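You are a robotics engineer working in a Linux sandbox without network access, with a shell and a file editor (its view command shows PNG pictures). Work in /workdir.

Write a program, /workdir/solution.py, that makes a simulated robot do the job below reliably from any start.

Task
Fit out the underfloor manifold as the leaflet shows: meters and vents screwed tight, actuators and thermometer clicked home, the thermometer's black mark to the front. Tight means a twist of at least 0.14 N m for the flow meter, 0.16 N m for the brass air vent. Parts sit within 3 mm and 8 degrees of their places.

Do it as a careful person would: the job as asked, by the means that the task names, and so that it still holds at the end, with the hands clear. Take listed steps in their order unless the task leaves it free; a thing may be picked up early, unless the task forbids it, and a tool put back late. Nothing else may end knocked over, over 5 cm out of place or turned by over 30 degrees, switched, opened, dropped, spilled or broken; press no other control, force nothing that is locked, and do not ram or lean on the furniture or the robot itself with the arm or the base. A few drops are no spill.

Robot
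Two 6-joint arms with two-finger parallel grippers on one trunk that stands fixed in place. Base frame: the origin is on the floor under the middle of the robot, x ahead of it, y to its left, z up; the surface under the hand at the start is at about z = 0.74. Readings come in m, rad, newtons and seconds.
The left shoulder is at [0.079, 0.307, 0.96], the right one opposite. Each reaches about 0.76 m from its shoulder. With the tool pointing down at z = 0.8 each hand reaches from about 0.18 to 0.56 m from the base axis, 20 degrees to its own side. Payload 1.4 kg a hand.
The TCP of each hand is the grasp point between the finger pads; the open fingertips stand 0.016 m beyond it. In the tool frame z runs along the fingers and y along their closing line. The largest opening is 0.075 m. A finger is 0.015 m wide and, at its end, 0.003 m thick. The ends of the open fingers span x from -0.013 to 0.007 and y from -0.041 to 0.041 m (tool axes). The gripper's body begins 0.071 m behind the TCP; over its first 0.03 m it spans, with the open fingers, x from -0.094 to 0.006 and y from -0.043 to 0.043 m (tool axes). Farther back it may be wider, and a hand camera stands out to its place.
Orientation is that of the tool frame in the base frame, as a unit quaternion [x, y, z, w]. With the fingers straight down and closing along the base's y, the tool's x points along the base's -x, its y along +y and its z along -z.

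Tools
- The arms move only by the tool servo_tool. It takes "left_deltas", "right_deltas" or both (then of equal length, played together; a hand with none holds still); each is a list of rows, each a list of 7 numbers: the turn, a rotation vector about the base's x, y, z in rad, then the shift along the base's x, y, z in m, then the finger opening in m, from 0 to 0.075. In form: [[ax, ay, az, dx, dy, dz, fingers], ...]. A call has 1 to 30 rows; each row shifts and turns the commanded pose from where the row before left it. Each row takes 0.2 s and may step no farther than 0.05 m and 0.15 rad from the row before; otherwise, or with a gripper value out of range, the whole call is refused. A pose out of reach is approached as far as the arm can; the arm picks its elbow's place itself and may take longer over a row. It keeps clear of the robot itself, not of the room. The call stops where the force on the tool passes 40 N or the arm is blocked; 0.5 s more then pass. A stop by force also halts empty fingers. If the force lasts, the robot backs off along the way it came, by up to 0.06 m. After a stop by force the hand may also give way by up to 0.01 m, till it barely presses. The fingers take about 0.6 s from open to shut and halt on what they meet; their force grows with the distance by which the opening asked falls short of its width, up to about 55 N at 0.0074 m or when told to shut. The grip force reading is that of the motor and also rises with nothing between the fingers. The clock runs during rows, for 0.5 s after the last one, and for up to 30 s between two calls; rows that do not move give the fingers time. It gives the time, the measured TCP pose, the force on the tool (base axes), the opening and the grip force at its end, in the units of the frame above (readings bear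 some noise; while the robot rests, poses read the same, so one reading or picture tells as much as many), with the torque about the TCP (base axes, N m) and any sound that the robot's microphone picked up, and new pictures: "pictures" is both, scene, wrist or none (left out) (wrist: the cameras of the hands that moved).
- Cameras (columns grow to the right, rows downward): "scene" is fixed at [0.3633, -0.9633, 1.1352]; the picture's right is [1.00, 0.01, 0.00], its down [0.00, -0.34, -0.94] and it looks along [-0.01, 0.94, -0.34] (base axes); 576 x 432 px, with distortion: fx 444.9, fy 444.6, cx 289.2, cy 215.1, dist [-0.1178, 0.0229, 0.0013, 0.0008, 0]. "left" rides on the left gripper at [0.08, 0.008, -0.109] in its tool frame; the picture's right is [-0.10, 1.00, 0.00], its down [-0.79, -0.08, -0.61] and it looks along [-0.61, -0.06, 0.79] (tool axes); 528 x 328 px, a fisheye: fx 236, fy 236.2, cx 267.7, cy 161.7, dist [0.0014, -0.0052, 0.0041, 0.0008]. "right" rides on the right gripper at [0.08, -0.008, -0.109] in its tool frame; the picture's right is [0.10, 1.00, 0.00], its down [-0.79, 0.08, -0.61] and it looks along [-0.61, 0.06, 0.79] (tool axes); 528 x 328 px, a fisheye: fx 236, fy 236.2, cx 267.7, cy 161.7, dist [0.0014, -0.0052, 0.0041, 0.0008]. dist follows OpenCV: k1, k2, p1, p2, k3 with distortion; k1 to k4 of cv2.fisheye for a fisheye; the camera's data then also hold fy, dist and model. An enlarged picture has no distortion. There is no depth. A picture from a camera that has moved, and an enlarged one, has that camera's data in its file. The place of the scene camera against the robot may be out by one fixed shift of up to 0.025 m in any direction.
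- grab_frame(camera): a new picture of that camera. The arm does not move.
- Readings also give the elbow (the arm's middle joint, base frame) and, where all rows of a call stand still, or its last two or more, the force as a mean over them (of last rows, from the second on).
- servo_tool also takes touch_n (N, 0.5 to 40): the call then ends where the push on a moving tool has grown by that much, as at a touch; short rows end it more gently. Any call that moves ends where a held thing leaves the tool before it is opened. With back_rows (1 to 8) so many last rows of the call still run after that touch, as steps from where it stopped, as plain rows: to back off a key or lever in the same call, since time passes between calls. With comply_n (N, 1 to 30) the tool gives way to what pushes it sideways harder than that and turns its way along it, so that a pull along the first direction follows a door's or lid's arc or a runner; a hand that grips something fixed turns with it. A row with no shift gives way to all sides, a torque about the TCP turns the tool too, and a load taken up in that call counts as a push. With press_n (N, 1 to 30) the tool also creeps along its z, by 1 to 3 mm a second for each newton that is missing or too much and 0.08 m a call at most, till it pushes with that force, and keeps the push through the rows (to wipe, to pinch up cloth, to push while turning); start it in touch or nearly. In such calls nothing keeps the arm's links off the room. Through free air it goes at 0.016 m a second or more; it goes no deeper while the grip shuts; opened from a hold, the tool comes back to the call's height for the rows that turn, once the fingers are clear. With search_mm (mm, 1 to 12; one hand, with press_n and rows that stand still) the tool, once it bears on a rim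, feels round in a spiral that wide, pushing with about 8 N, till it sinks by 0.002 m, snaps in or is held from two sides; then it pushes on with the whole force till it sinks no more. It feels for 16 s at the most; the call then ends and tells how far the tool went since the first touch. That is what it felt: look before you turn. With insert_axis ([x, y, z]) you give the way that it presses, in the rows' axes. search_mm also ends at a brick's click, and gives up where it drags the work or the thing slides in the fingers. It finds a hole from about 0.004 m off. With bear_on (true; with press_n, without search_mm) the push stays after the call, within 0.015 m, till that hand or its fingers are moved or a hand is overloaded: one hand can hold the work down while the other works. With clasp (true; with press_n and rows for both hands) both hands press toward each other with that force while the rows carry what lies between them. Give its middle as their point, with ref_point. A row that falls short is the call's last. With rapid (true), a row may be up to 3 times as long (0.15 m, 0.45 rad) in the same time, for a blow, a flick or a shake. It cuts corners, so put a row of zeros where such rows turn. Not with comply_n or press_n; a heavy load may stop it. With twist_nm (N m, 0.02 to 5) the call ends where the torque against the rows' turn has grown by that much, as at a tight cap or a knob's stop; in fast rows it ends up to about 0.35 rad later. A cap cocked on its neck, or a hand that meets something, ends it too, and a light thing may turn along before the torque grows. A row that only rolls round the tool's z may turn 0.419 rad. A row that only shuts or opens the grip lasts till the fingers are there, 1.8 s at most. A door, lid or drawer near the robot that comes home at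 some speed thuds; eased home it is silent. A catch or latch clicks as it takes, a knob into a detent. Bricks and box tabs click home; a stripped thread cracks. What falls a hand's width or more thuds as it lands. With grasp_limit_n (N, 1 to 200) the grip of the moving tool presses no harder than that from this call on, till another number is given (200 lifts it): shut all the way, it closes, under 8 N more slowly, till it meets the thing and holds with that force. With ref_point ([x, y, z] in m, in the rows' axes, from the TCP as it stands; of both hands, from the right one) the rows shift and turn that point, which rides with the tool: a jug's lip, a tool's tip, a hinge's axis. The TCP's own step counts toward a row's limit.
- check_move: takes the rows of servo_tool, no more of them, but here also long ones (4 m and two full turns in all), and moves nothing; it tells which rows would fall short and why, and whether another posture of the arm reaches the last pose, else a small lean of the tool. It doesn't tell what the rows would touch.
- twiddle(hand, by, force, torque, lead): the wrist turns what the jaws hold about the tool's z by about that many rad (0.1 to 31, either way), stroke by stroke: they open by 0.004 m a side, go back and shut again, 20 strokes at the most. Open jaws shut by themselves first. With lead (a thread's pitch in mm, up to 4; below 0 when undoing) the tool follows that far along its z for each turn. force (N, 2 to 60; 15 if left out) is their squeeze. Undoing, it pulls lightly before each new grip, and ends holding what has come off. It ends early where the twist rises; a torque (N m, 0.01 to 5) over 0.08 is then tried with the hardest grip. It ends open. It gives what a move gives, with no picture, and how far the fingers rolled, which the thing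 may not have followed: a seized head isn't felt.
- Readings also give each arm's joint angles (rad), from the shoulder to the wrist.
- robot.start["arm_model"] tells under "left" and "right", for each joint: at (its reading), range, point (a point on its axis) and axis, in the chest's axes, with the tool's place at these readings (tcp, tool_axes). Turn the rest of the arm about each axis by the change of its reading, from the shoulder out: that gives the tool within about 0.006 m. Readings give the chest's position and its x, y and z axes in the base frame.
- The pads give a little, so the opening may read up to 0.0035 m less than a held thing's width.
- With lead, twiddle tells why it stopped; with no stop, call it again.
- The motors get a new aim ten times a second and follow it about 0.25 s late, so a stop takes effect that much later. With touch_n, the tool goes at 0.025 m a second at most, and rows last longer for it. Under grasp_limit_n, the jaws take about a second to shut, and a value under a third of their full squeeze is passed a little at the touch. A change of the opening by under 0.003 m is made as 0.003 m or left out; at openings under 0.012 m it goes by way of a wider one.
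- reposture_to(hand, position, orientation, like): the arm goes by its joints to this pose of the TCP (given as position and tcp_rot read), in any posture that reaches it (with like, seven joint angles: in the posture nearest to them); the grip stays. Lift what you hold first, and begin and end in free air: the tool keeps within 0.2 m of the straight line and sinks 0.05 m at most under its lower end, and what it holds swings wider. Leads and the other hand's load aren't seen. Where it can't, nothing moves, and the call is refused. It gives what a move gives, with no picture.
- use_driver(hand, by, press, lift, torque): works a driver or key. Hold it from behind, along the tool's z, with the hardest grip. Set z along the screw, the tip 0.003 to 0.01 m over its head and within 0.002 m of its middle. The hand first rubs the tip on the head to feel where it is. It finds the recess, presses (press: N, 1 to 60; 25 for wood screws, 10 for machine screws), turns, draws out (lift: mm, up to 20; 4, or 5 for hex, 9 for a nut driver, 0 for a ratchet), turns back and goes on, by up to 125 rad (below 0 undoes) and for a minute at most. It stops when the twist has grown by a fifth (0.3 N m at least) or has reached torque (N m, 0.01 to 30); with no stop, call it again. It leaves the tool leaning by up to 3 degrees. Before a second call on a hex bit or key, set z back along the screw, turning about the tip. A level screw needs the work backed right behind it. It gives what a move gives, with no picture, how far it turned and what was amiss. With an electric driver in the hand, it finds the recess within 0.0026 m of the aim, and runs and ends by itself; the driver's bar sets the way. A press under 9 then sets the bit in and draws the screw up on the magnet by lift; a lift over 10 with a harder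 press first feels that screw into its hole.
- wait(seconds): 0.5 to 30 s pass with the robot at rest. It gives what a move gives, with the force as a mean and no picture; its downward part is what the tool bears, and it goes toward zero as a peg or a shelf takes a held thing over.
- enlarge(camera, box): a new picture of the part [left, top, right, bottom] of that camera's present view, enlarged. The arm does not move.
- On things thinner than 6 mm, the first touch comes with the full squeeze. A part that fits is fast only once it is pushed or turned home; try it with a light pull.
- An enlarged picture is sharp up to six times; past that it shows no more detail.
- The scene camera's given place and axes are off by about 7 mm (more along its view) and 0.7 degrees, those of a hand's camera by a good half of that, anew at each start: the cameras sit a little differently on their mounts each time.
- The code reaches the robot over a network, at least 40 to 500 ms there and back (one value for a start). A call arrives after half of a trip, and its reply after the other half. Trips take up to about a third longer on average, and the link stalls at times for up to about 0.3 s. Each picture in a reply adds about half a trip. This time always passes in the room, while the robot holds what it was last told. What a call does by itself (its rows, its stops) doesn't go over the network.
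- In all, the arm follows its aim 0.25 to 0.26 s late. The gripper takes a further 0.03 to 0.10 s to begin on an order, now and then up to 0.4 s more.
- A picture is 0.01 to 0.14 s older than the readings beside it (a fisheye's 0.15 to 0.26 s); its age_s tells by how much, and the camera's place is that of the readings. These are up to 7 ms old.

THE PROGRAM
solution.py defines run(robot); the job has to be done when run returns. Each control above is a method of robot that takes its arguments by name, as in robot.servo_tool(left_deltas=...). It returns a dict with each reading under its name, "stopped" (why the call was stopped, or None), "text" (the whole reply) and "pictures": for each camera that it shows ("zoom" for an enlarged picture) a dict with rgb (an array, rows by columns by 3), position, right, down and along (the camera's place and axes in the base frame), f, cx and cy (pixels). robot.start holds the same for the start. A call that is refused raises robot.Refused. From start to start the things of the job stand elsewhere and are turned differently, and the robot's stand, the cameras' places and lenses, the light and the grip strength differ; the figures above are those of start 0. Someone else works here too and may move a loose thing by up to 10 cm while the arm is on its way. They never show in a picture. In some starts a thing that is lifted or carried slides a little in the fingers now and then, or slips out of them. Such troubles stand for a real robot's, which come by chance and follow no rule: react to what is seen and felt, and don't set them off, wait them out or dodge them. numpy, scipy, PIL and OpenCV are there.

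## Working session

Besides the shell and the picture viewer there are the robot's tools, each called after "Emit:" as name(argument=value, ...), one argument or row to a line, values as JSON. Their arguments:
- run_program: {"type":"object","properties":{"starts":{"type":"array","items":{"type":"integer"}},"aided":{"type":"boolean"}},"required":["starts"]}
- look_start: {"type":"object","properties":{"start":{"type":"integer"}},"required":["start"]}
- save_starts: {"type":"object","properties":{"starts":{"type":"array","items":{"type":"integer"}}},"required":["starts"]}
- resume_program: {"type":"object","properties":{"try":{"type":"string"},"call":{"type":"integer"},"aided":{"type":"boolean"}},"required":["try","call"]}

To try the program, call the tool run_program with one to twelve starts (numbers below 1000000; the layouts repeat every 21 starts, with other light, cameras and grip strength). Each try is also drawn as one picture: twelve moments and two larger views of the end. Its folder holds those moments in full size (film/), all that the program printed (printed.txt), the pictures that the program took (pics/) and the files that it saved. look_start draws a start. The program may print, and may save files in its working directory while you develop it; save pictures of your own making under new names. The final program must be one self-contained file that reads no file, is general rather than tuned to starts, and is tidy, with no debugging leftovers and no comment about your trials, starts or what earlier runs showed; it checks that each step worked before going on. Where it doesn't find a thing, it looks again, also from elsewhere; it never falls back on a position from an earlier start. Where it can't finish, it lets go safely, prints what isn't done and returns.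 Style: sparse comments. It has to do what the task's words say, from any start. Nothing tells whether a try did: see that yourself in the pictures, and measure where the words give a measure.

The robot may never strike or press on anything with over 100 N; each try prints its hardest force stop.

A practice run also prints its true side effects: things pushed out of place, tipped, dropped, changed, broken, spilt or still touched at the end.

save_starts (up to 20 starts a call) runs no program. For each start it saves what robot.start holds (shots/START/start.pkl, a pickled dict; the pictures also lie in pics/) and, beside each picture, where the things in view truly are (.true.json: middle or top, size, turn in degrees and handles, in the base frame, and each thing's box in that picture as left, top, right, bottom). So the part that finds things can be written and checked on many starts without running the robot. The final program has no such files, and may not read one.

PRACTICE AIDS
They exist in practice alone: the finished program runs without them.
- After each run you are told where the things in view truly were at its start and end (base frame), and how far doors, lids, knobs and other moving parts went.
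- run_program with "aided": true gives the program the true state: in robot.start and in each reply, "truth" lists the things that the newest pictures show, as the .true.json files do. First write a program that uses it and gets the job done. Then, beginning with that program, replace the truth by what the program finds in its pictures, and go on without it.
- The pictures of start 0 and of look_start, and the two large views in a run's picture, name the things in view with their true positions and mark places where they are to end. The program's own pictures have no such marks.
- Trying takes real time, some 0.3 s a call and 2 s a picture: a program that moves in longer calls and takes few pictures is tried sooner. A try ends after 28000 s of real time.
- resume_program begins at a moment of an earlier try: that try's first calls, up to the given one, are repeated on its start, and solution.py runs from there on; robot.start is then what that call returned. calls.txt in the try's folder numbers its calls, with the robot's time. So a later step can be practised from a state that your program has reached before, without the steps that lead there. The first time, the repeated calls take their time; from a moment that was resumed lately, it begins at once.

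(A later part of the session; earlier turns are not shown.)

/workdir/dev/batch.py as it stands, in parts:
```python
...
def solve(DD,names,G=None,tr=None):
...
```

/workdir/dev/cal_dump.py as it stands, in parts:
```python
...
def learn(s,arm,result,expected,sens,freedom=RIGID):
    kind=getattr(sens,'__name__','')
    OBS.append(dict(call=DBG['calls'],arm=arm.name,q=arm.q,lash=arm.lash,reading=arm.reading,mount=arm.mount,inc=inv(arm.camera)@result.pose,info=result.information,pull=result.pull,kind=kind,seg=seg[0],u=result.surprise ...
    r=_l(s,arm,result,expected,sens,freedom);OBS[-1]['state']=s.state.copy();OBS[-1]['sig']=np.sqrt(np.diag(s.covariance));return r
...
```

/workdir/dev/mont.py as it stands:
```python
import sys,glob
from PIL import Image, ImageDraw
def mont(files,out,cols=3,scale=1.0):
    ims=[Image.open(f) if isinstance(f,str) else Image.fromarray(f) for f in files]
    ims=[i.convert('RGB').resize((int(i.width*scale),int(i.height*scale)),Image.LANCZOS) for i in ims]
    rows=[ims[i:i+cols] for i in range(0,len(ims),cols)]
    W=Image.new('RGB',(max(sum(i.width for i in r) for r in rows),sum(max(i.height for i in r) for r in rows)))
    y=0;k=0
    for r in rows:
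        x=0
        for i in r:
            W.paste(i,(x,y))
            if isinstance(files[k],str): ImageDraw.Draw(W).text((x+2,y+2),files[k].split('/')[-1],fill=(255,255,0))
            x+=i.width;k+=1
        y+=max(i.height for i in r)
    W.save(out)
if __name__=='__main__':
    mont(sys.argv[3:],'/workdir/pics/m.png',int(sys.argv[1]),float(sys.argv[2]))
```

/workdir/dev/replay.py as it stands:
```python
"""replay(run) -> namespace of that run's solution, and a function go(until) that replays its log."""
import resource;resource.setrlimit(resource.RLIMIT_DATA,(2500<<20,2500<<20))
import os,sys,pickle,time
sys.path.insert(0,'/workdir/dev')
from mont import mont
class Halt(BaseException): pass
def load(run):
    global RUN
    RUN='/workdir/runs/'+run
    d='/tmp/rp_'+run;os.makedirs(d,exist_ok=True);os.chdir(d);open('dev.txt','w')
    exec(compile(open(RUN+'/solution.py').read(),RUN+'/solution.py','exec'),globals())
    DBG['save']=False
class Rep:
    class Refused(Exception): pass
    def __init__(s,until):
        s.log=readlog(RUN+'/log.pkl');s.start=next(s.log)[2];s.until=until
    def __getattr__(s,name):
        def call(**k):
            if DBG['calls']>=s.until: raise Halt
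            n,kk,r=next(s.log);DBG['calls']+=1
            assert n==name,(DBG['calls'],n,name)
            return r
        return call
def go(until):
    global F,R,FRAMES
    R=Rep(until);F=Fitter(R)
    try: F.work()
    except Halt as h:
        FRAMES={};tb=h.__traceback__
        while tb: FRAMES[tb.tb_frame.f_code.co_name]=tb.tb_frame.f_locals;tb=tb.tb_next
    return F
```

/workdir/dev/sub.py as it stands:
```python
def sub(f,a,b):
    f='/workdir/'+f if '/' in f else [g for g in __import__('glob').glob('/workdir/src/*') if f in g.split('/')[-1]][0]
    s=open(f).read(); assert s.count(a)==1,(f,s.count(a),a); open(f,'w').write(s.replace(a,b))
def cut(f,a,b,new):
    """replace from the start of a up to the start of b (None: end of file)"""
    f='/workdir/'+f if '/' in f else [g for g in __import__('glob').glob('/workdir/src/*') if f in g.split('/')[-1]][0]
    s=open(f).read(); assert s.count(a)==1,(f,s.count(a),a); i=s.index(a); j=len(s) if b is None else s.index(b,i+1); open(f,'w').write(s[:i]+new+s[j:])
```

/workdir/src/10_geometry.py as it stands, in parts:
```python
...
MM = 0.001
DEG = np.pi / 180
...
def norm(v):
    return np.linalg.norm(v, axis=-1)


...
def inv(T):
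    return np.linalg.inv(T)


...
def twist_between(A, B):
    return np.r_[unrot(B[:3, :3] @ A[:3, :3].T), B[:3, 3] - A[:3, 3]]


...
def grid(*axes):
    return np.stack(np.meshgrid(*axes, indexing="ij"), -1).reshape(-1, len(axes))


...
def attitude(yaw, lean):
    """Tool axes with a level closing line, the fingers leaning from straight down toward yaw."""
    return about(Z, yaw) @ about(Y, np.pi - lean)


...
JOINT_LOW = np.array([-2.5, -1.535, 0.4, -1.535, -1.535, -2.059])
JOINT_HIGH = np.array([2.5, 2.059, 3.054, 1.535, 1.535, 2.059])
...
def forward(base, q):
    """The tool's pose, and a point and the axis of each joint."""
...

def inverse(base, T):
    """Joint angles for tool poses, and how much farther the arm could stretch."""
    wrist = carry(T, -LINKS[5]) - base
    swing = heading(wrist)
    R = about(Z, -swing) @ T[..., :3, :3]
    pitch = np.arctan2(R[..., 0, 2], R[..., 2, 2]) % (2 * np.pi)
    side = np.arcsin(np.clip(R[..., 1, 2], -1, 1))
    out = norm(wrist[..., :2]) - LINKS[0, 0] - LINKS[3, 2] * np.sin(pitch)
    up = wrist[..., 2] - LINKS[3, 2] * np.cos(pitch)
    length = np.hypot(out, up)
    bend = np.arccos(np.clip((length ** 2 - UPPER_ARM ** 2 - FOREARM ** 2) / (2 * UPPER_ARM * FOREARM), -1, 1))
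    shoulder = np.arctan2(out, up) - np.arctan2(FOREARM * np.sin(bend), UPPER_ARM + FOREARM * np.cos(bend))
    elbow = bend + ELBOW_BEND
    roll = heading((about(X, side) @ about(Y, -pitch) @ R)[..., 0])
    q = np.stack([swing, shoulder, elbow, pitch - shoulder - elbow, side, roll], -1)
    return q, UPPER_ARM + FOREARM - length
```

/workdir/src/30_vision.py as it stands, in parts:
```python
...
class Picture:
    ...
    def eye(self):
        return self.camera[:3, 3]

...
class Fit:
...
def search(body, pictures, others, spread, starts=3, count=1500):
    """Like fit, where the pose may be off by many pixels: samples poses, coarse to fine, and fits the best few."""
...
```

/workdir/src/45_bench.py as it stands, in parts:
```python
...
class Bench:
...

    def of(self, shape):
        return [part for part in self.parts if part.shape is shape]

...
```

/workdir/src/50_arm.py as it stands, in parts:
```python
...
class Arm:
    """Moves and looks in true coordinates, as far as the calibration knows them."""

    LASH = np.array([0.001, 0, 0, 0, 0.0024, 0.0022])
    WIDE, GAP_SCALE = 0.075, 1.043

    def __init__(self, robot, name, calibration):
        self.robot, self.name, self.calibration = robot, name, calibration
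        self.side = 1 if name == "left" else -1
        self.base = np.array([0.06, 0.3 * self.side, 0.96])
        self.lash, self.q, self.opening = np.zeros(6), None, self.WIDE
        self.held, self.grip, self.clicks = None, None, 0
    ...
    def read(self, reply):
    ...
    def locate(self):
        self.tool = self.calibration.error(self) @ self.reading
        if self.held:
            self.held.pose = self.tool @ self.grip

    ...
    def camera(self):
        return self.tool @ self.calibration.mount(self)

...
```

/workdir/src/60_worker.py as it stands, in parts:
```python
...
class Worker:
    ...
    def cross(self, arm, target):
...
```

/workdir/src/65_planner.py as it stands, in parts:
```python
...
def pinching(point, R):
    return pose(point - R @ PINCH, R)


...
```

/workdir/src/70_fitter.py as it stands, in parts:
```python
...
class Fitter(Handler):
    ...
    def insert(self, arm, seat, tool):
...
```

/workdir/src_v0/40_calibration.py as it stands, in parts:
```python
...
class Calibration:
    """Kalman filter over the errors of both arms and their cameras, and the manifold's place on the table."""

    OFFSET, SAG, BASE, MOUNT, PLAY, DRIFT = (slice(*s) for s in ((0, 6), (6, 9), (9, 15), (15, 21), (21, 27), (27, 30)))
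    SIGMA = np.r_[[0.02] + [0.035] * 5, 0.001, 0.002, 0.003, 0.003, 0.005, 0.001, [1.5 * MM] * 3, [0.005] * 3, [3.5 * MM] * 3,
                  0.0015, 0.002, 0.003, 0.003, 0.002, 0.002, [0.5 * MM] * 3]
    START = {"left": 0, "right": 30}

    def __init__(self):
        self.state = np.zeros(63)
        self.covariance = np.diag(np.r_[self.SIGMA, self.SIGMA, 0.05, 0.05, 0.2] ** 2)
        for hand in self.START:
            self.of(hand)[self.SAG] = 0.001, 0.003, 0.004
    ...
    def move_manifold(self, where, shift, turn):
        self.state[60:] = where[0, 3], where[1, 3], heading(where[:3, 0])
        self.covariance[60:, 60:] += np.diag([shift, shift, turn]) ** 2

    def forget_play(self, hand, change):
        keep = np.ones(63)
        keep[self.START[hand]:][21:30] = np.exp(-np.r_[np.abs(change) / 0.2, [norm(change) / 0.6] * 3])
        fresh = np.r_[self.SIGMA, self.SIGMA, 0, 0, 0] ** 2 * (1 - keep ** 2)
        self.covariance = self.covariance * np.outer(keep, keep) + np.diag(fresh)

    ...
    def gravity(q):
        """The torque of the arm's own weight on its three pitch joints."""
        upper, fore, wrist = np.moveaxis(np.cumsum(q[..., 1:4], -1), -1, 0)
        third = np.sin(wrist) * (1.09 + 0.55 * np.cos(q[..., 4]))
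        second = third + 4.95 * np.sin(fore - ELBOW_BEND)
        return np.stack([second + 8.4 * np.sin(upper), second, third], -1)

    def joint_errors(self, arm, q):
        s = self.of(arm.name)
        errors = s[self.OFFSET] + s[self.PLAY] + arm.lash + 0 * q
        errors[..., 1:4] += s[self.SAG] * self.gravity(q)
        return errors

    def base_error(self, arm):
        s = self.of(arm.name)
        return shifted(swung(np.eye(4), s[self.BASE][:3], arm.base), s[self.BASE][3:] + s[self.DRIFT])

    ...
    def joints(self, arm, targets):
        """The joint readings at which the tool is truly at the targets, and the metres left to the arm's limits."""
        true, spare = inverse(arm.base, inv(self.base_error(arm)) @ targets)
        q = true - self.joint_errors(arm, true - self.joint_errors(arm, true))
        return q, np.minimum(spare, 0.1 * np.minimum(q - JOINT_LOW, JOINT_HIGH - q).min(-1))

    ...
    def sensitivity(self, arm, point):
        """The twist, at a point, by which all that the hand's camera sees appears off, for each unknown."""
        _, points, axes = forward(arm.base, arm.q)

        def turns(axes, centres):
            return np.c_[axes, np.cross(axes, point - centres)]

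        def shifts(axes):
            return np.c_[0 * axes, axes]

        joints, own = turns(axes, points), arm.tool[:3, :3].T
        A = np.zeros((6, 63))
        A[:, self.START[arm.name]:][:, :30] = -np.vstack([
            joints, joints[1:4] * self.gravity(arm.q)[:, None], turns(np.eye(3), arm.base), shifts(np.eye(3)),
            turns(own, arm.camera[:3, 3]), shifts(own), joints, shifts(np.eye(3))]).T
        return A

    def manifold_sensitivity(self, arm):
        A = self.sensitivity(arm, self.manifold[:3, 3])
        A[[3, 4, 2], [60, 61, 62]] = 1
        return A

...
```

```bash
cd /workdir && ls runs | tail -9 && cat dev/hooks.py | head -70 && cat dev/cal_dump.py && cat dev/e5.py && grep -h "stroke\|tighten" runs/014_start2[24]/dev.txt | cut -c1-110 | head -40
```

```text
013_start4
014_start21
014_start22
014_start23
014_start24
014_start26
014_start27
014_start28
014_start30


# ================================================================ DEV HOOKS
import pickle as _pickle, os as _os, time as _time, traceback as _tb
np.set_printoptions(precision=4, suppress=True, linewidth=200)
_N = [0]
DBG = dict(dir='dbg', calls=0, save=True)
def dlog(*a):
    with open(DBG.get('log', 'dev.txt'), 'a') as f: print('[%d]' % DBG['calls'], *a, file=f)
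def mm(v, n=1): return np.round(np.asarray(v) * 1e3, n).tolist()
def dg(v, n=1): return np.round(np.asarray(v) / DEG, n).tolist()
def overlay(body, picture, others=(), k=1):
    im = np.ascontiguousarray(picture.rgb).copy()
    im[picture.blind > 0] = im[picture.blind > 0] * 0.8 + np.array([0, 0, 50])
    im = cv2.resize(im, None, fx=k, fy=k, interpolation=cv2.INTER_CUBIC)
    pts, _, _ = seen_edges(body, picture, others)
    t = edge_terms(body, picture, others, picture.soft)
    if t:
        w = (t[2] * np.exp(-0.5 * t[1] ** 2)).max(1)
        for u, wi in zip(picture.project(pts), w):
            cv2.circle(im, tuple(np.round((u * k + (k - 1) / 2) * 16).astype(int)), 16, (0, 255, 0) if wi > .3 else (255, 0, 255), -1, cv2.LINE_AA, 4)
    return im
_search = search
def search(body, pictures, others, spread, **k):
    r = _search(body, pictures, others, spread, **k)
    if DBG['save'] and 'count' not in k:
        _N[0] += 1
        _os.makedirs(DBG['dir'], exist_ok=True)
        d = twist_between(body.pose, r.pose)
        dlog('   fit#%d %s s=%.2f n=%d u=%.0f d=%s %s' % (_N[0], body.shape.name, r.score, r.count, r.surprise, mm(d[3:]), dg(d[:3])))
        im = overlay(Body(body.shape, r.pose), pictures[-1], [o for o in others if o is not body])
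        cv2.imwrite('%s/%04d.jpg' % (DBG['dir'], _N[0]), im[..., ::-1], [cv2.IMWRITE_JPEG_QUALITY, 88])
    return r
_hunt = hunt
def hunt(shape, picture, others, *a):
    r = _hunt(shape, picture, others, *a)
    if DBG['save']:
        _N[0] += 1; _os.makedirs(DBG['dir'], exist_ok=True)
        dlog('   hunt#%d %s s=%.2f c=%.2f n=%d at %s tilt %.0f' % (_N[0], shape.name, r.score, r.colour, r.count, mm(r.pose[:3, 3], 0), np.degrees(np.arccos(r.pose[2, 2].clip(-1, 1)))))
        cv2.imwrite('%s/%04d.jpg' % (DBG['dir'], _N[0]), overlay(Body(shape, r.pose), picture, others)[..., ::-1], [cv2.IMWRITE_JPEG_QUALITY, 88])
    return r
_KNOWN = ('time_s', 'left_', 'right_', 'chest', 'left joints', 'right joints', 'stops so far', 'stopped')
class _Rec:
    def __init__(s, robot):
        s.seen = {}; s._r = robot; s.start = robot.start; s.Refused = robot.Refused
        s._f = open('log.pkl', 'wb'); s._put('start', {}, robot.start)
    def _put(s, name, k, r):
        for t in r.get('truth') or []: s.seen[t['name'], tuple(t['centre'])] = t
        r = dict(r); r['pictures'] = {c: dict(p, rgb=cv2.imencode('.png', p['rgb'], [cv2.IMWRITE_PNG_COMPRESSION, 1])[1]) for c, p in r.get('pictures', {}).items()}
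        _pickle.dump((name, k, r), s._f); s._f.flush()
    def note(s, tag, d): _pickle.dump(('note', tag, dict(d, pictures={})), s._f); s._f.flush()
    def __getattr__(s, name):
        def call(**k):
            r = getattr(s._r, name)(**k); DBG['calls'] += 1; s._put(name, k, r); s.last = r
            if name not in ('enlarge', 'grab_frame'):
                extra = [l for l in r['text'].split('\n') if l and not l.startswith(_KNOWN)]
                if extra or r.get('stopped'): dlog('   !', name, 'stopped=%s' % r.get('stopped'), extra)
            return r
        return call
def readlog(path):
    f = open(path, 'rb')
    while True:
        try: name, k, r = _pickle.load(f)
        except Exception: return
        for p in r['pictures'].values(): p['rgb'] = cv2.imdecode(p['rgb'], 1)
        yield name, k, r
exec(open('/workdir/dev/replay.py').read())
load(sys.argv[1])
OBS=[];_l=Calibration.learn;seg=[0]
def learn(s,arm,result,expected,sens,freedom=RIGID):
    kind=getattr(sens,'__name__','')
    OBS.append(dict(call=DBG['calls'],arm=arm.name,q=arm.q,lash=arm.lash,reading=arm.reading,mount=arm.mount,inc=inv(arm.camera)@result.pose,info=result.information,pull=result.pull,kind=kind,seg=seg[0],u=result.surprise,n=result.count,held=bool(arm.held),pose=result.pose))
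    r=_l(s,arm,result,expected,sens,freedom);OBS[-1]['state']=s.state.copy();OBS[-1]['sig']=np.sqrt(np.diag(s.covariance));return r
Calibration.learn=learn
_m=Calibration.move_manifold
def mv(s,*a): seg[0]+=a[1]<.01;_m(s,*a)
Calibration.move_manifold=mv
go(int(sys.argv[2]))
pickle.dump(OBS,open('/tmp/obs_%s.pkl'%sys.argv[1],'wb'))
_leaflet=leaflet
def leaflet():
    S=_leaflet();return [S[i] for i in {18:(10,4),11:(11,12,15,16),4:(0,6),12:(4,5)}[START]]
_fo=Fitter.fit_out
def _fo2(F,seat):
    _fo(F,seat);robot=F.active.robot;truth(robot,F.active,seat.shape.name,seat.part.middle);scene(robot,seat.part.middle)
Fitter.fit_out=_fo2
_ea=Fitter.easiest
Fitter.easiest=lambda s,parts,goal=None:_ea(s,[p for p in parts if not p.upright] or parts,goal)
[297] * stroke 224 deg l [478.0, 136.0, 876.0] az 91 lean 5 room 12
[357] * tighten 0.2 True 0.25
[396] * stroke 184 deg l [477.0, 81.0, 876.0] az 45 lean 10 room 36
[447] * tighten 0.3 True 0.51
[510] * stroke 112 deg r [481.0, 22.0, 874.0] az 102 lean 35 room 20
[583] * tighten 0.25 True 0.24
[684] * stroke 120 deg r [482.0, -32.0, 874.0] az 105 lean 30 room 29
[753] * tighten 0.24 True 0.36
[793] * stroke 224 deg r [387.0, -92.0, 870.0] az 145 lean 0 room 21
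[847] * tighten 0.31 True 0.29
[887] * stroke 160 deg r [484.0, -94.0, 894.0] az 106 lean 25 room 22
[943] * tighten 0.41 True 0.49
[303] * stroke 168 deg l [486.0, 126.0, 876.0] az 58 lean 10 room 22
[358] * tighten 0.24 True 0.5
[400] * stroke 112 deg l [480.0, 74.0, 876.0] az 28 lean 10 room 22
[421] * stroke 96 deg l [483.0, 74.0, 876.0] az 20 lean 10 room 22
[444] * stroke 96 deg l [484.0, 75.0, 876.0] az 20 lean 10 room 22
[466] * stroke 112 deg r [488.0, 69.0, 873.0] az 97 lean 45 room 27
[535] * tighten 0.49 True 0.41
[579] * stroke 128 deg r [479.0, 14.0, 873.0] az 110 lean 40 room 21
[640] * tighten 0.33 True 0.46
[684] * stroke 128 deg r [472.0, -38.0, 875.0] az 105 lean 20 room 30
[748] * tighten 0.2 False 0.24
[753] * tighten 0.37 True 0.43
[795] * stroke 232 deg r [370.0, -88.0, 870.0] az 147 lean 0 room 18
[829] * stroke 232 deg r [370.0, -87.0, 870.0] az 147 lean 0 room 17
[861] * stroke 232 deg r [370.0, -88.0, 870.0] az 147 lean 0 room 17
[907] * tighten 0.38 True 0.47
[950] * stroke 224 deg r [464.0, -99.0, 895.0] az 139 lean 5 room 11
[980] * stroke 224 deg r [464.0, -98.0, 895.0] az 139 lean 5 room 11
[1011] * stroke 224 deg r [465.0, -98.0, 895.0] az 139 lean 5 room 11
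[1040] * stroke 224 deg r [465.0, -98.0, 895.0] az 139 lean 5 room 11
[1071] * stroke 224 deg r [465.0, -98.0, 895.0] az 139 lean 5 room 11
[1102] * stroke 224 deg r [465.0, -98.0, 895.0] az 139 lean 5 room 11
[1133] * stroke 224 deg r [465.0, -97.0, 895.0] az 139 lean 5 room 11
[1164] * stroke 224 deg r [465.0, -97.0, 895.0] az 139 lean 5 room 11
[1194] * stroke 224 deg r [465.0, -97.0, 895.0] az 139 lean 5 room 11
[1227] * stroke 224 deg r [464.0, -97.0, 895.0] az 139 lean 5 room 11
```

```bash
cd /workdir && cat > dev/tq.py <<'EOF'
import sys,re
for run in sys.argv[1:]:
    on=False;L=[]
    for l in open('/workdir/runs/%s/dev.txt'%run):
        if '* stroke' in l: on=True;L=[];head=l.split()[0]+' lean'+l.split('lean')[1].split()[0]
        m=re.search(r'send (\d+) lag \[.*?, (\S+)\] \[.*?, (\S+)\] F \[.*?, (\S+)\] T \[.*?, (\S+)\] gap (\S+)/(\d+)N',l)
        if on and m and int(m[7])>15 and float(m[6])<33: L.append(('%d'%round(100*float(m[5])))+('!' if int(m[7])>44 else ''));F=m[4]
        if on and ' grasp ' in l: L.insert(-1,'|')
        if on and ('DONE' in l or 'TROUBLE' in l):
            if L: print(run[-2:],head,' '.join(L[-26:]),'Fz',F)
            on=False
EOF
python dev/tq.py 014_start22 014_start24 014_start27 014_start28; sed -n '/\* take meter/,/TROUBLE/p' runs/014_start27/dev.txt | grep -v "fit#" | awk 'NR<=200' | grep -n "take\|insert\|stroke" | cut -c1-130
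```

```text
22 [297] lean5 -1 7 6 10 3 | 0 2 7 5 6 | -4 1 0 3 20 25! 24! 23! 26! 24! 26! 29! 27! 25! Fz -0.9
22 [396] lean10 | -4 4 4 4 | -7 4 5 2 | -3 4 3 5 | 0 3 2 4 | -6 30 34! 47! 51! Fz 3.1
22 [510] lean35 4 | -4 3 8 | 2 5 6 | -1 7 7 | 0 25 21! 26! 26! 22! 26! 28! 32! 26! 30! 24! Fz 2.8
22 [684] lean30 | -3 5 3 | 1 3 7 | -2 7 6 | -2 6 24 21! 34! 39! 33! 35! 23! 27! 31! 33! 36! Fz 0.7
22 [793] lean0 7 3 6 2 | -5 6 3 1 5 | -3 3 4 0 31 30! 29! 31! 31! 31! 30! 35! 31! 32! 29! Fz -0.2
22 [887] lean25 6 3 | -7 8 5 6 | -2 8 5 6 | -6 5 4 5 | -5 4 6 4 | -7 41 49! Fz 3.28
24 [303] lean10 2 | -2 1 6 3 | -5 3 4 5 | -3 6 6 2 | -3 5 0 24 27! 26! 25! 41! 50! Fz -0.5
24 [466] lean45 1 | -3 8 5 | -4 8 2 | -4 6 5 | -1 8 4 | -13 3 49 14! 26! 28! 38! 41! Fz 2.1
24 [579] lean40 | -1 6 8 | -2 6 4 | 0 7 9 | -1 4 5 | -1 5 1 | -3 33 30! 42! 46! Fz 2.2
24 [684] lean20 | -2 7 3 | -2 5 7 | -4 5 20 14! 20! 20! 22! 20! 21! 21! 23! 22! 24! | -5 37 43! Fz 2.57
24 [861] lean0 -5 5 4 2 3 | -5 6 4 2 5 | 1 2 6 6 5 | 0 4 5 7 38 32! 46! 47! Fz 0.4
27 [349] lean5 | -1 4 2 3 5 Fz 4.1
27 [434] lean5 -5 Fz -0.86
27 [485] lean5 -1 Fz -0.13
28 [280] lean10 7 0 | -4 3 3 5 | -5 4 4 10 | 3 6 4 22 23! 30! 25! 26! 26! 21! 32! 35! 38! Fz 4.1
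28 [375] lean45 4 3 | -1 4 8 | -1 2 5 | -3 2 6 | -3 3 5 | -2 7 7 | -1 28 37! Fz 3.36
28 [481] lean30 4 | 0 6 1 | -1 3 3 | 3 7 5 | -2 4 5 | 5 5 5 | -4 5 35 41! Fz 0.02
28 [583] lean20 2 | -1 5 3 | -4 7 2 | -5 2 3 | -5 7 18 15! 20! 27! 27! 27! 28! 22! 27! 28! Fz 0.0
28 [688] lean0 4 | 1 6 5 5 2 | -3 2 2 5 4 | 1 3 6 4 4 | -2 4 3 2 29 35! Fz 0.81
28 [773] lean10 | -5 4 1 4 | -7 4 5 8 | -7 2 5 2 | -4 6 2 6 | -2 4 1 38 38! Fz 3.4
1:[316] * take meter@[335.0, 518.0, 788.0] l [335.0, 517.0, 784.0] az 43 lean -0 room 83
16:[328] * insert flow meter l [481.0, 156.0, 871.0] az -30 lean 0 room 25
38:[349] * stroke 224 deg l [482.0, 154.0, 876.0] az 93 lean 5 room 13
```

```bash
cd /workdir && grep -l crack runs/*/dev.txt runs/*/printed.txt 2>/dev/null; grep -h -B3 "crack" runs/*/dev.txt | cut -c1-150 | head -12; sed -n '/\* take meter/,/TROUBLE/p' runs/014_start27/dev.txt | grep -v "fit#" | sed -n '2,14p;38,62p' | cut -c1-125 | sed 's/, /,/g'
```

```text
[317]       send 4 lag [0.1,-2.0,1.8] [-0.2,-0.2,-0.6] F [-0.22,0.18,0.55] T [-0.01,-0.01,0.0] gap 37.5/0N
[318]       send 2 lag [1.5,-0.0,2.8] [0.1,-0.6,-0.3] F [0.4,-0.3,0.7] T [-0.04,0.01,-0.01] gap 37.5/0N
[319]       send 2 lag [1.8,-0.6,1.9] [-0.0,-0.5,-0.2] F [-0.4,-0.2,0.5] T [-0.04,0.01,-0.01] gap 37.5/0N
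[320]       send 2 lag [1.7,0.6,1.4] [0.0,-0.5,-0.1] F [0.3,-0.5,0.9] T [0.01,0.0,-0.07] gap 37.5/0N
[321]       send 2 lag [1.0,0.4,1.5] [0.0,-0.5,-0.1] F [0.9,0.6,1.0] T [0.0,0.01,0.01] gap 37.5/0N
[321]   feel left -0.8 lag [1.0,0.4,1.5] [0.0,-0.5,-0.1] F [0.9,0.6,1.0] T [0.0,0.01,0.01] gap 37.5/0N
[322]       send 2 lag [1.3,0.6,3.3] [0.0,-0.5,-0.1] F [-0.4,0.2,6.3] T [0.04,-0.34,0.0] gap 37.3/0N
[323]       send 2 lag [1.1,0.6,4.5] [0.0,-0.7,-0.0] F [-1.0,-0.7,10.2] T [0.13,-0.5,0.01] gap 37.3/0N
[324]       send 2 lag [1.9,-0.8,4.9] [-0.3,-0.8,-0.3] F [-2.9,-0.7,15.1] T [0.17,-0.86,0.01] gap 37.3/0N
[324]   feel left 0.0 lag [1.9,-0.8,4.9] [-0.3,-0.8,-0.3] F [-2.9,-0.7,15.1] T [0.17,-0.86,0.01] gap 37.3/0N
[325]       send 2 lag [2.8,-1.4,4.4] [-0.5,-0.6,-0.4] F [-2.28,-1.44,14.29] T [0.33,-0.69,-0.12] gap 24.2/21N
[325]   grasp 23.5 lag [2.8,-1.4,4.4] [-0.5,-0.6,-0.4] F [-2.28,-1.44,14.29] T [0.33,-0.69,-0.12] gap 24.2/21N
[326]       send 4 lag [3.4,0.5,-3.5] [0.1,-0.5,-0.4] F [0.2,0.2,-1.8] T [0.0,-0.03,0.01] gap 24.2/21N
[349] * stroke 224 deg l [482.0,154.0,876.0] az 93 lean 5 room 13
[350]       send 5 lag [0.1,0.7,-2.1] [0.2,0.2,-0.6] F [2.87,-1.47,0.27] T [-0.01,0.02,-0.03] gap 45.7/0N
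[353]       send 4 lag [0.6,0.3,-1.7] [0.1,0.2,-0.5] F [3.23,-1.16,0.45] T [0.02,0.02,-0.04] gap 36.9/0N
[354]       send 2 lag [-0.0,-0.2,-0.2] [0.1,0.2,-0.4] F [3.9,-1.1,1.5] T [0.02,0.05,-0.05] gap 36.9/0N
[355]       send 2 lag [-0.1,0.2,1.1] [0.1,0.3,-0.3] F [3.1,-0.4,-0.1] T [0.01,-0.01,-0.02] gap 36.9/0N
[356]       send 2 lag [-1.3,1.3,-0.1] [0.1,0.3,-0.3] F [4.0,-1.2,0.8] T [0.02,0.01,0.01] gap 36.9/0N
[357]       send 2 lag [-0.4,1.2,1.6] [-0.0,-0.0,-0.3] F [1.0,-0.3,1.5] T [-0.03,-0.01,-0.03] gap 36.9/0N
[357]   feel left 0.6 lag [-0.4,1.2,1.6] [-0.0,-0.0,-0.3] F [1.0,-0.3,1.5] T [-0.03,-0.01,-0.03] gap 36.9/0N
[358]       send 2 lag [0.1,1.1,2.2] [-0.1,-0.2,-0.3] F [1.0,-0.3,1.3] T [-0.02,0.04,0.03] gap 36.9/0N
[359]       send 2 lag [-0.4,1.1,1.3] [-0.1,-0.1,-0.3] F [1.8,-0.7,0.5] T [0.03,0.03,0.01] gap 36.9/0N
[359]   feel left -1.3 lag [-0.4,1.1,1.3] [-0.1,-0.1,-0.3] F [1.8,-0.7,0.5] T [0.03,0.03,0.01] gap 36.9/0N
[360]       send 15 lag [1.5,-0.6,-1.0] [0.3,0.5,-1.5] F [2.2,-0.8,-0.1] T [-0.04,-0.02,-0.01] gap 36.9/0N
[361]       send 2 lag [-0.5,0.0,-0.8] [0.3,0.6,-0.1] F [0.26,-0.18,0.08] T [-0.01,-0.02,-0.01] gap 23.8/32N
[361]   grasp 23.5 lag [-0.5,0.0,-0.8] [0.3,0.6,-0.1] F [0.26,-0.18,0.08] T [-0.01,-0.02,-0.01] gap 23.8/32N
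[362]       send 7 lag [1.0,1.2,2.3] [0.7,-0.3,1.5] F [-2.2,1.1,-1.3] T [-0.01,-0.01,0.04] gap 23.8/32N
[363]       send 7 lag [1.5,0.6,3.6] [0.4,-0.7,2.4] F [-0.9,0.2,0.0] T [0.0,0.0,0.02] gap 23.8/32N
[364]       send 7 lag [-1.4,3.3,1.9] [0.3,0.4,2.7] F [1.2,-1.5,4.4] T [-0.01,-0.02,0.03] gap 23.8/32N
[365]       send 6 lag [-1.4,5.1,2.1] [0.8,0.4,2.6] F [1.3,0.3,4.1] T [-0.01,0.01,0.05] gap 23.8/32N
[366]       send 2 lag [0.5,1.8,0.9] [0.1,0.1,0.9] F [1.65,-0.42,1.29] T [0.05,0.02,0.02] gap 35.1/0N
[367]       send 28 lag [1.6,-0.5,-0.6] [0.5,0.6,-1.6] F [3.4,-1.4,0.2] T [0.02,0.0,-0.03] gap 35.1/0N
[368]       send 2 lag [0.5,0.3,-0.5] [0.4,0.5,-0.4] F [1.0,-0.36,-0.39] T [-0.01,0.0,-0.01] gap 0.0/0N
[369]       send 2 lag [-0.9,0.3,-1.3] [0.5,0.7,-0.3] F [2.1,-0.48,-0.25] T [-0.05,0.01,-0.01] gap 35.5/0N
[369] * TROUBLE the fingers did not close on the part as expected
```

```bash
cd /workdir && sed -n '/\* take meter/,/\* stroke/p' runs/014_start27/dev.txt | grep -v "send" | head -22 | cut -c1-120 | sed 's/, /,/g'; cat dev/fits.sh
```

```text
[316] * take meter@[335.0,518.0,788.0] l [335.0,517.0,784.0] az 43 lean -0 room 83
[321]   feel left -0.8 lag [1.0,0.4,1.5] [0.0,-0.5,-0.1] F [0.9,0.6,1.0] T [0.0,0.01,0.01] gap 37.5/0N
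[324]   feel left 0.0 lag [1.9,-0.8,4.9] [-0.3,-0.8,-0.3] F [-2.9,-0.7,15.1] T [0.17,-0.86,0.01] gap 37.3/0N
[325]   grasp 23.5 lag [2.8,-1.4,4.4] [-0.5,-0.6,-0.4] F [-2.28,-1.44,14.29] T [0.33,-0.69,-0.12] gap 24.2/21N
[328]    fit#154 flow meter s=0.32 n=220 u=0 d=[-0.6,-0.7,0.3] [0.3,0.1,0.0]
[328]    fit#155 flow meter s=0.34 n=220 u=2 d=[-0.7,-0.7,1.8] [1.8,-0.7,0.0]
[328]   grip False [-1.0,0.0,28.6] tilt [-0.2,-0.0]
[328] * insert flow meter l [481.0,156.0,871.0] az -30 lean 0 room 25
[331]    fit#156 manifold s=0.75 n=289 u=1 d=[-0.6,0.8,-1.5] [0.1,0.2,0.1]
[331]    fit#157 flow meter s=0.39 n=220 u=1 d=[-1.1,0.5,0.4] [0.5,0.0,0.0]
[331]    fit#158 flow meter s=0.42 n=220 u=1 d=[-2.4,1.2,2.3] [0.7,0.4,-0.0]
[331]   grip False [-1.0,0.0,28.6] tilt [-0.2,-0.0]
[331]   sight [-1.1,-1.2,30.0] tilt [-0.4,0.1]
[335]   feel left -0.1 lag [-0.8,0.3,-1.1] [-0.2,0.0,0.2] F [2.7,-0.4,0.1] T [-0.02,0.02,0.02] gap 24.2/21N
[337]    fit#159 manifold s=0.76 n=285 u=1 d=[-0.0,-0.7,0.8] [-0.0,-0.1,-0.1]
[337]    fit#160 flow meter s=0.42 n=220 u=0 d=[-0.6,0.1,0.0] [-0.1,-0.6,0.0]
[337]    fit#161 flow meter s=0.42 n=220 u=0 d=[-0.9,0.2,0.7] [-0.2,-0.8,0.0]
[337]   grip False [-1.0,0.0,28.6] tilt [-0.2,-0.0]
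[337]   sight [-0.6,0.1,14.4] tilt [0.2,-0.1]
[344]   feel left 1.2 lag [-1.5,1.4,6.8] [-0.2,0.1,0.4] F [3.2,-1.2,10.5] T [-0.02,0.08,-0.01] gap 23.8/26N
[344]   feel left 1.2 lag [-1.5,1.4,6.8] [-0.2,0.1,0.4] F [3.2,-1.2,10.5] T [-0.02,0.08,-0.01] gap 23.8/26N
[349]    fit#162 manifold s=0.77 n=341 u=0 d=[-0.4,0.4,-0.6] [0.1,0.1,-0.0]
#!/bin/bash
# fits.sh RUN START COLS SCALE N... : montage of overlays
cd /workdir; r=runs/$1_start$2; c=$3; s=$4; shift 4; python dev/mont.py $c $s $(for n in "$@"; do printf "$r/dbg/%04d.jpg " $n; done)
```

```bash
cd /workdir && grep "fit#16[3-5]" runs/014_start27/dev.txt | cut -c1-100; dev/fits.sh 014 27 3 0.75 155 161 163
```

```text
[349]    fit#163 flow meter s=0.64 n=217 u=0 d=[-0.1, 0.1, 0.8] [0.1, 0.1, 0.0]
[352]    fit#164 manifold s=0.60 n=637 u=2 d=[1.2, 0.8, 0.8] [-0.0, -0.1, -0.0]
[374]    fit#165 manifold s=0.65 n=274 u=0 d=[-0.5, -0.4, 0.5] [-0.1, 0.1, 0.0]
```

View /workdir/pics/m.png

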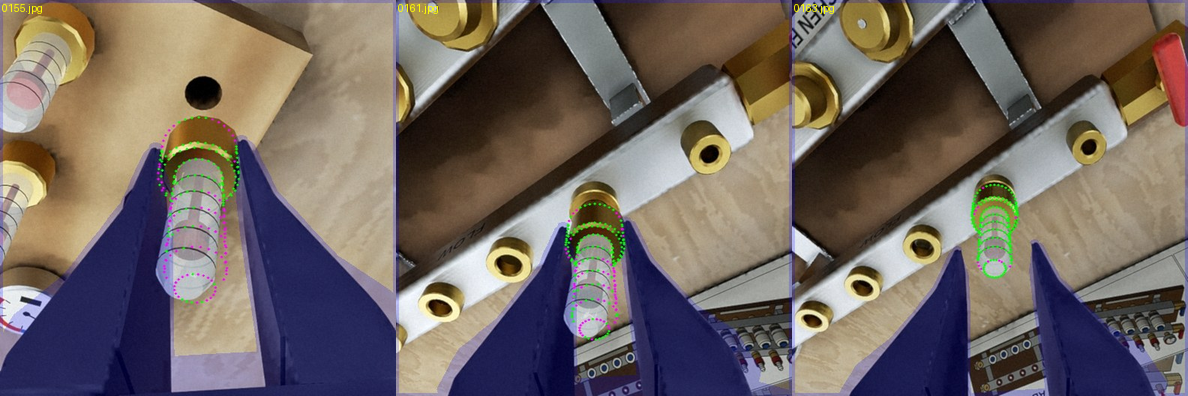

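```bash
cd /workdir && cp -r src /tmp/src_014 && cat > /tmp/ed.py <<'EOF'
exec(open('/workdir/dev/sub.py').read())
sub('10_geo','''def inverse(base, T):''','''def jacobian(q):
    """Columns of the tool's twist for a turn of each joint."""
    T, points, axes = forward(0, q)
    return np.concatenate([axes, np.cross(axes, T[..., None, :3, 3] - points)], -1).swapaxes(-1, -2)


def inverse(base, T):''')
cut('40_cal','    SIGMA = np.r_','    def of(self','''    SIGMA = np.r_[0.014, 0.012, 0.012, 0.05, 0.04, 0.045, 0.0005, 0.001, 0.002, 0.003, 0.004, 0.001, [1.5 * MM] * 3,
                  [0.005] * 3, [4 * MM] * 3, 0.0015, 0.002, 0.003, 0.003, 0.002, 0.002, [0.5 * MM] * 3]
    START = {"left": 0, "right": 30}
    HOME_SHIFT = jacobian(np.array([0, 0.0864, 1.8147, 1.2405, 0, 0]))[3:]

    def __init__(self):
        self.state = np.zeros(63)
        self.covariance = np.diag(np.r_[self.SIGMA, self.SIGMA, 0.05, 0.05, 0.2] ** 2)
        for hand in self.START:
            self.of(hand)[self.SAG] = 0.001, 0.0012, 0.004
            self.of(hand)[self.BASE][1], self.of(hand)[self.OFFSET][1] = -0.011, -0.004

''')
cut('40_cal','    def joint_errors','    def base_error','''    def offset_errors(self, offsets, q):
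        """The joints' offsets, trimmed as far as may be so that they do not shift the tool in the home posture."""
        trim = np.linalg.inv(jacobian(q) + 1e-9 * np.eye(6))[..., 3:] @ self.HOME_SHIFT @ offsets
        return offsets - trim / np.maximum(1, np.abs(trim).max(-1, keepdims=True) / 0.155)

    def joint_errors(self, arm, q):
        s = self.of(arm.name)
        errors = self.offset_errors(s[self.OFFSET], q) + s[self.PLAY] + arm.lash
        errors[..., 1:4] += s[self.SAG] * self.gravity(q)
        return errors

''')
sub('40_cal','''        q = true - self.joint_errors(arm, true - self.joint_errors(arm, true))
''','''        q = true - self.of(arm.name)[self.OFFSET]
        for _ in range(3):
            q = true - self.joint_errors(arm, q.clip(JOINT_LOW, JOINT_HIGH))
''')
sub('40_cal','''        _, points, axes = forward(arm.base, arm.q)
''','''        _, points, axes = forward(arm.base, arm.q + self.joint_errors(arm, arm.q))
        offsets = self.of(arm.name)[self.OFFSET]
        slopes = np.array([self.offset_errors(offsets + d, arm.q) - self.offset_errors(offsets - d, arm.q) for d in 0.005 * np.eye(6)]) / 0.01
''')
sub('40_cal','''            joints, joints[1:4] *''','''            slopes @ joints, joints[1:4] *''')
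sub('50_arm','np.array([0.001, 0, 0, 0, 0.0024, 0.0022])','np.array([0.0006, 0, 0, 0, 0.0013, 0.0012])')
EOF
python /tmp/ed.py && cat > dev/ekf.py <<'EOF'
import glob,pickle,sys,time
exec(''.join(open(f).read() for f in sorted(glob.glob((sys.argv[1] if len(sys.argv)>1 else '/workdir/src')+'/*.py'))))
TR={24:[(.494,.077,-94),(.418,.055,-96)],30:[(.61,0,-90),(.459,-.011,-96)],22:[(.541,.026,-92),(.436,.051,-90)],27:[(.455,.118,-91),(.435,.072,-91)],28:[(.562,.028,-90),(.44,.016,-92)]}
class A(Arm):
    def __init__(s,n,c): s.name=n;s.calibration=c;s.base=np.array([.06,.3 if n=='left' else -.3,.96]);s.held=None;s.q=None
for st in TR:
    O=[o for o in pickle.load(open('/tmp/obs_014_start%d.pkl'%st,'rb')) if o['kind'][:3] in('man','fin')]
    c=Calibration();arms={n:A(n,c) for n in('left','right')};seg=-1;U=[];E=[];I=[]
    for o in O:
        a=arms[o['arm']]
        if a.q is not None: c.forget_play(a.name,np.abs(o['q']-a.q)+.02)
        a.q,a.lash,a.reading,a.mount=o['q'],np.clip(o['lash'],-Arm.LASH,Arm.LASH),o['reading'],o['mount'];a.locate()
        P=a.camera@o['inc'];R=np.kron(np.eye(2),P[:3,:3]@o['pose'][:3,:3].T);r=Fit(P,information=R@o['info']@R.T,pull=R@o['pull'])
        if o['kind'][0]=='f': c.learn(a,r,lambda:a.tool,c.finger_sensitivity);continue
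        if o['seg']!=seg:
            if seg==0: E.append(c.state[60:]-np.array(TR[st][0])*(1,1,DEG))
            c.move_manifold(P,.02,.05);seg=o['seg']
        S=c.manifold_sensitivity(a);t=twist_between(c.manifold,P);C=S@c.covariance@S.T+np.linalg.inv(r.information+np.eye(6));U.append(t@np.linalg.solve(C,t))
        b=inv(c.manifold)@a.tool;c.learn(a,r,lambda:c.manifold,c.manifold_sensitivity);I.append(norm((inv(c.manifold)@a.tool-b)[:3,3]))
    E.append(c.state[60:]-np.array(TR[st][1])*(1,1,DEG))
    print(st,len(U),'u med/95/max',np.percentile(U,[50,95,100]).round(1),'jump mm',(np.percentile(I[12:],[50,95,100])*1e3).round(1),'err',(np.array(E)/(MM,MM,DEG)).round(1).tolist())
    a=arms['left'];T=pinching(grid(np.arange(.3,.75,.005),[.1],[.76,.87]),attitude(0,30*DEG));t0=time.time();q,room=c.joints(a,T);dt=time.time()-t0
    e=norm((c.base_error(a)@forward(a.base,q+c.joint_errors(a,q))[0]-T)[:,:3,3])[room>.002];print('   inverse err mm',(e.max()*1e3).round(2),'t',round(dt,3))
EOF
python dev/ekf.py /tmp/src_014 | grep -v inverse; python dev/ekf.py
```

```text
24 47 u med/95/max [  6.1  42.6 125.7] jump mm [ 2.3  6.8 10.4] err [[19.1, -11.0, -1.8], [13.1, -5.4, -0.9]]
30 69 u med/95/max [ 3.5 44.4 74. ] jump mm [ 1.5  7.7 12.8] err [[-15.1, -2.9, -0.3], [-18.3, -1.8, -0.6]]
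22 115 u med/95/max [ 2.3 13.8 20.2] jump mm [1.3 2.3 3.7] err [[-3.0, 12.8, 1.7], [-4.7, 10.4, 1.8]]
27 35 u med/95/max [1.5 5.8 9.8] jump mm [1.  2.9 5.1] err [[-2.4, 4.3, 0.6], [-2.0, 4.2, 1.4]]
28 65 u med/95/max [ 2.3 10.9 17.8] jump mm [1.4 2.8 3.8] err [[-0.9, 3.9, 0.6], [-1.1, 4.3, -0.1]]
24 47 u med/95/max [ 2.8  9.9 25.9] jump mm [1.3 2.9 4.1] err [[1.2, -2.1, -0.7], [-1.0, -2.0, 0.1]]
   inverse err mm 0.04 t 0.004
30 69 u med/95/max [ 2.5 12.5 24.8] jump mm [1.4 3.1 6.8] err [[-0.8, 0.5, 0.0], [-1.1, 1.3, -0.2]]
   inverse err mm 0.06 t 0.004
22 115 u med/95/max [ 1.8 11.5 15.5] jump mm [1.2 2.2 2.7] err [[-1.7, -0.7, 0.4], [-2.1, -0.9, 0.3]]
   inverse err mm 0.08 t 0.004
27 35 u med/95/max [1.4 5.  8.3] jump mm [1.1 2.2 4. ] err [[-1.8, 0.1, -0.4], [-2.0, 0.8, 0.3]]
   inverse err mm 0.09 t 0.003
28 65 u med/95/max [ 1.8 10.6 12.5] jump mm [1.3 2.7 3.2] err [[-2.0, -0.9, 0.3], [-2.9, 0.2, -0.3]]
   inverse err mm 0.0 t 0.004
```

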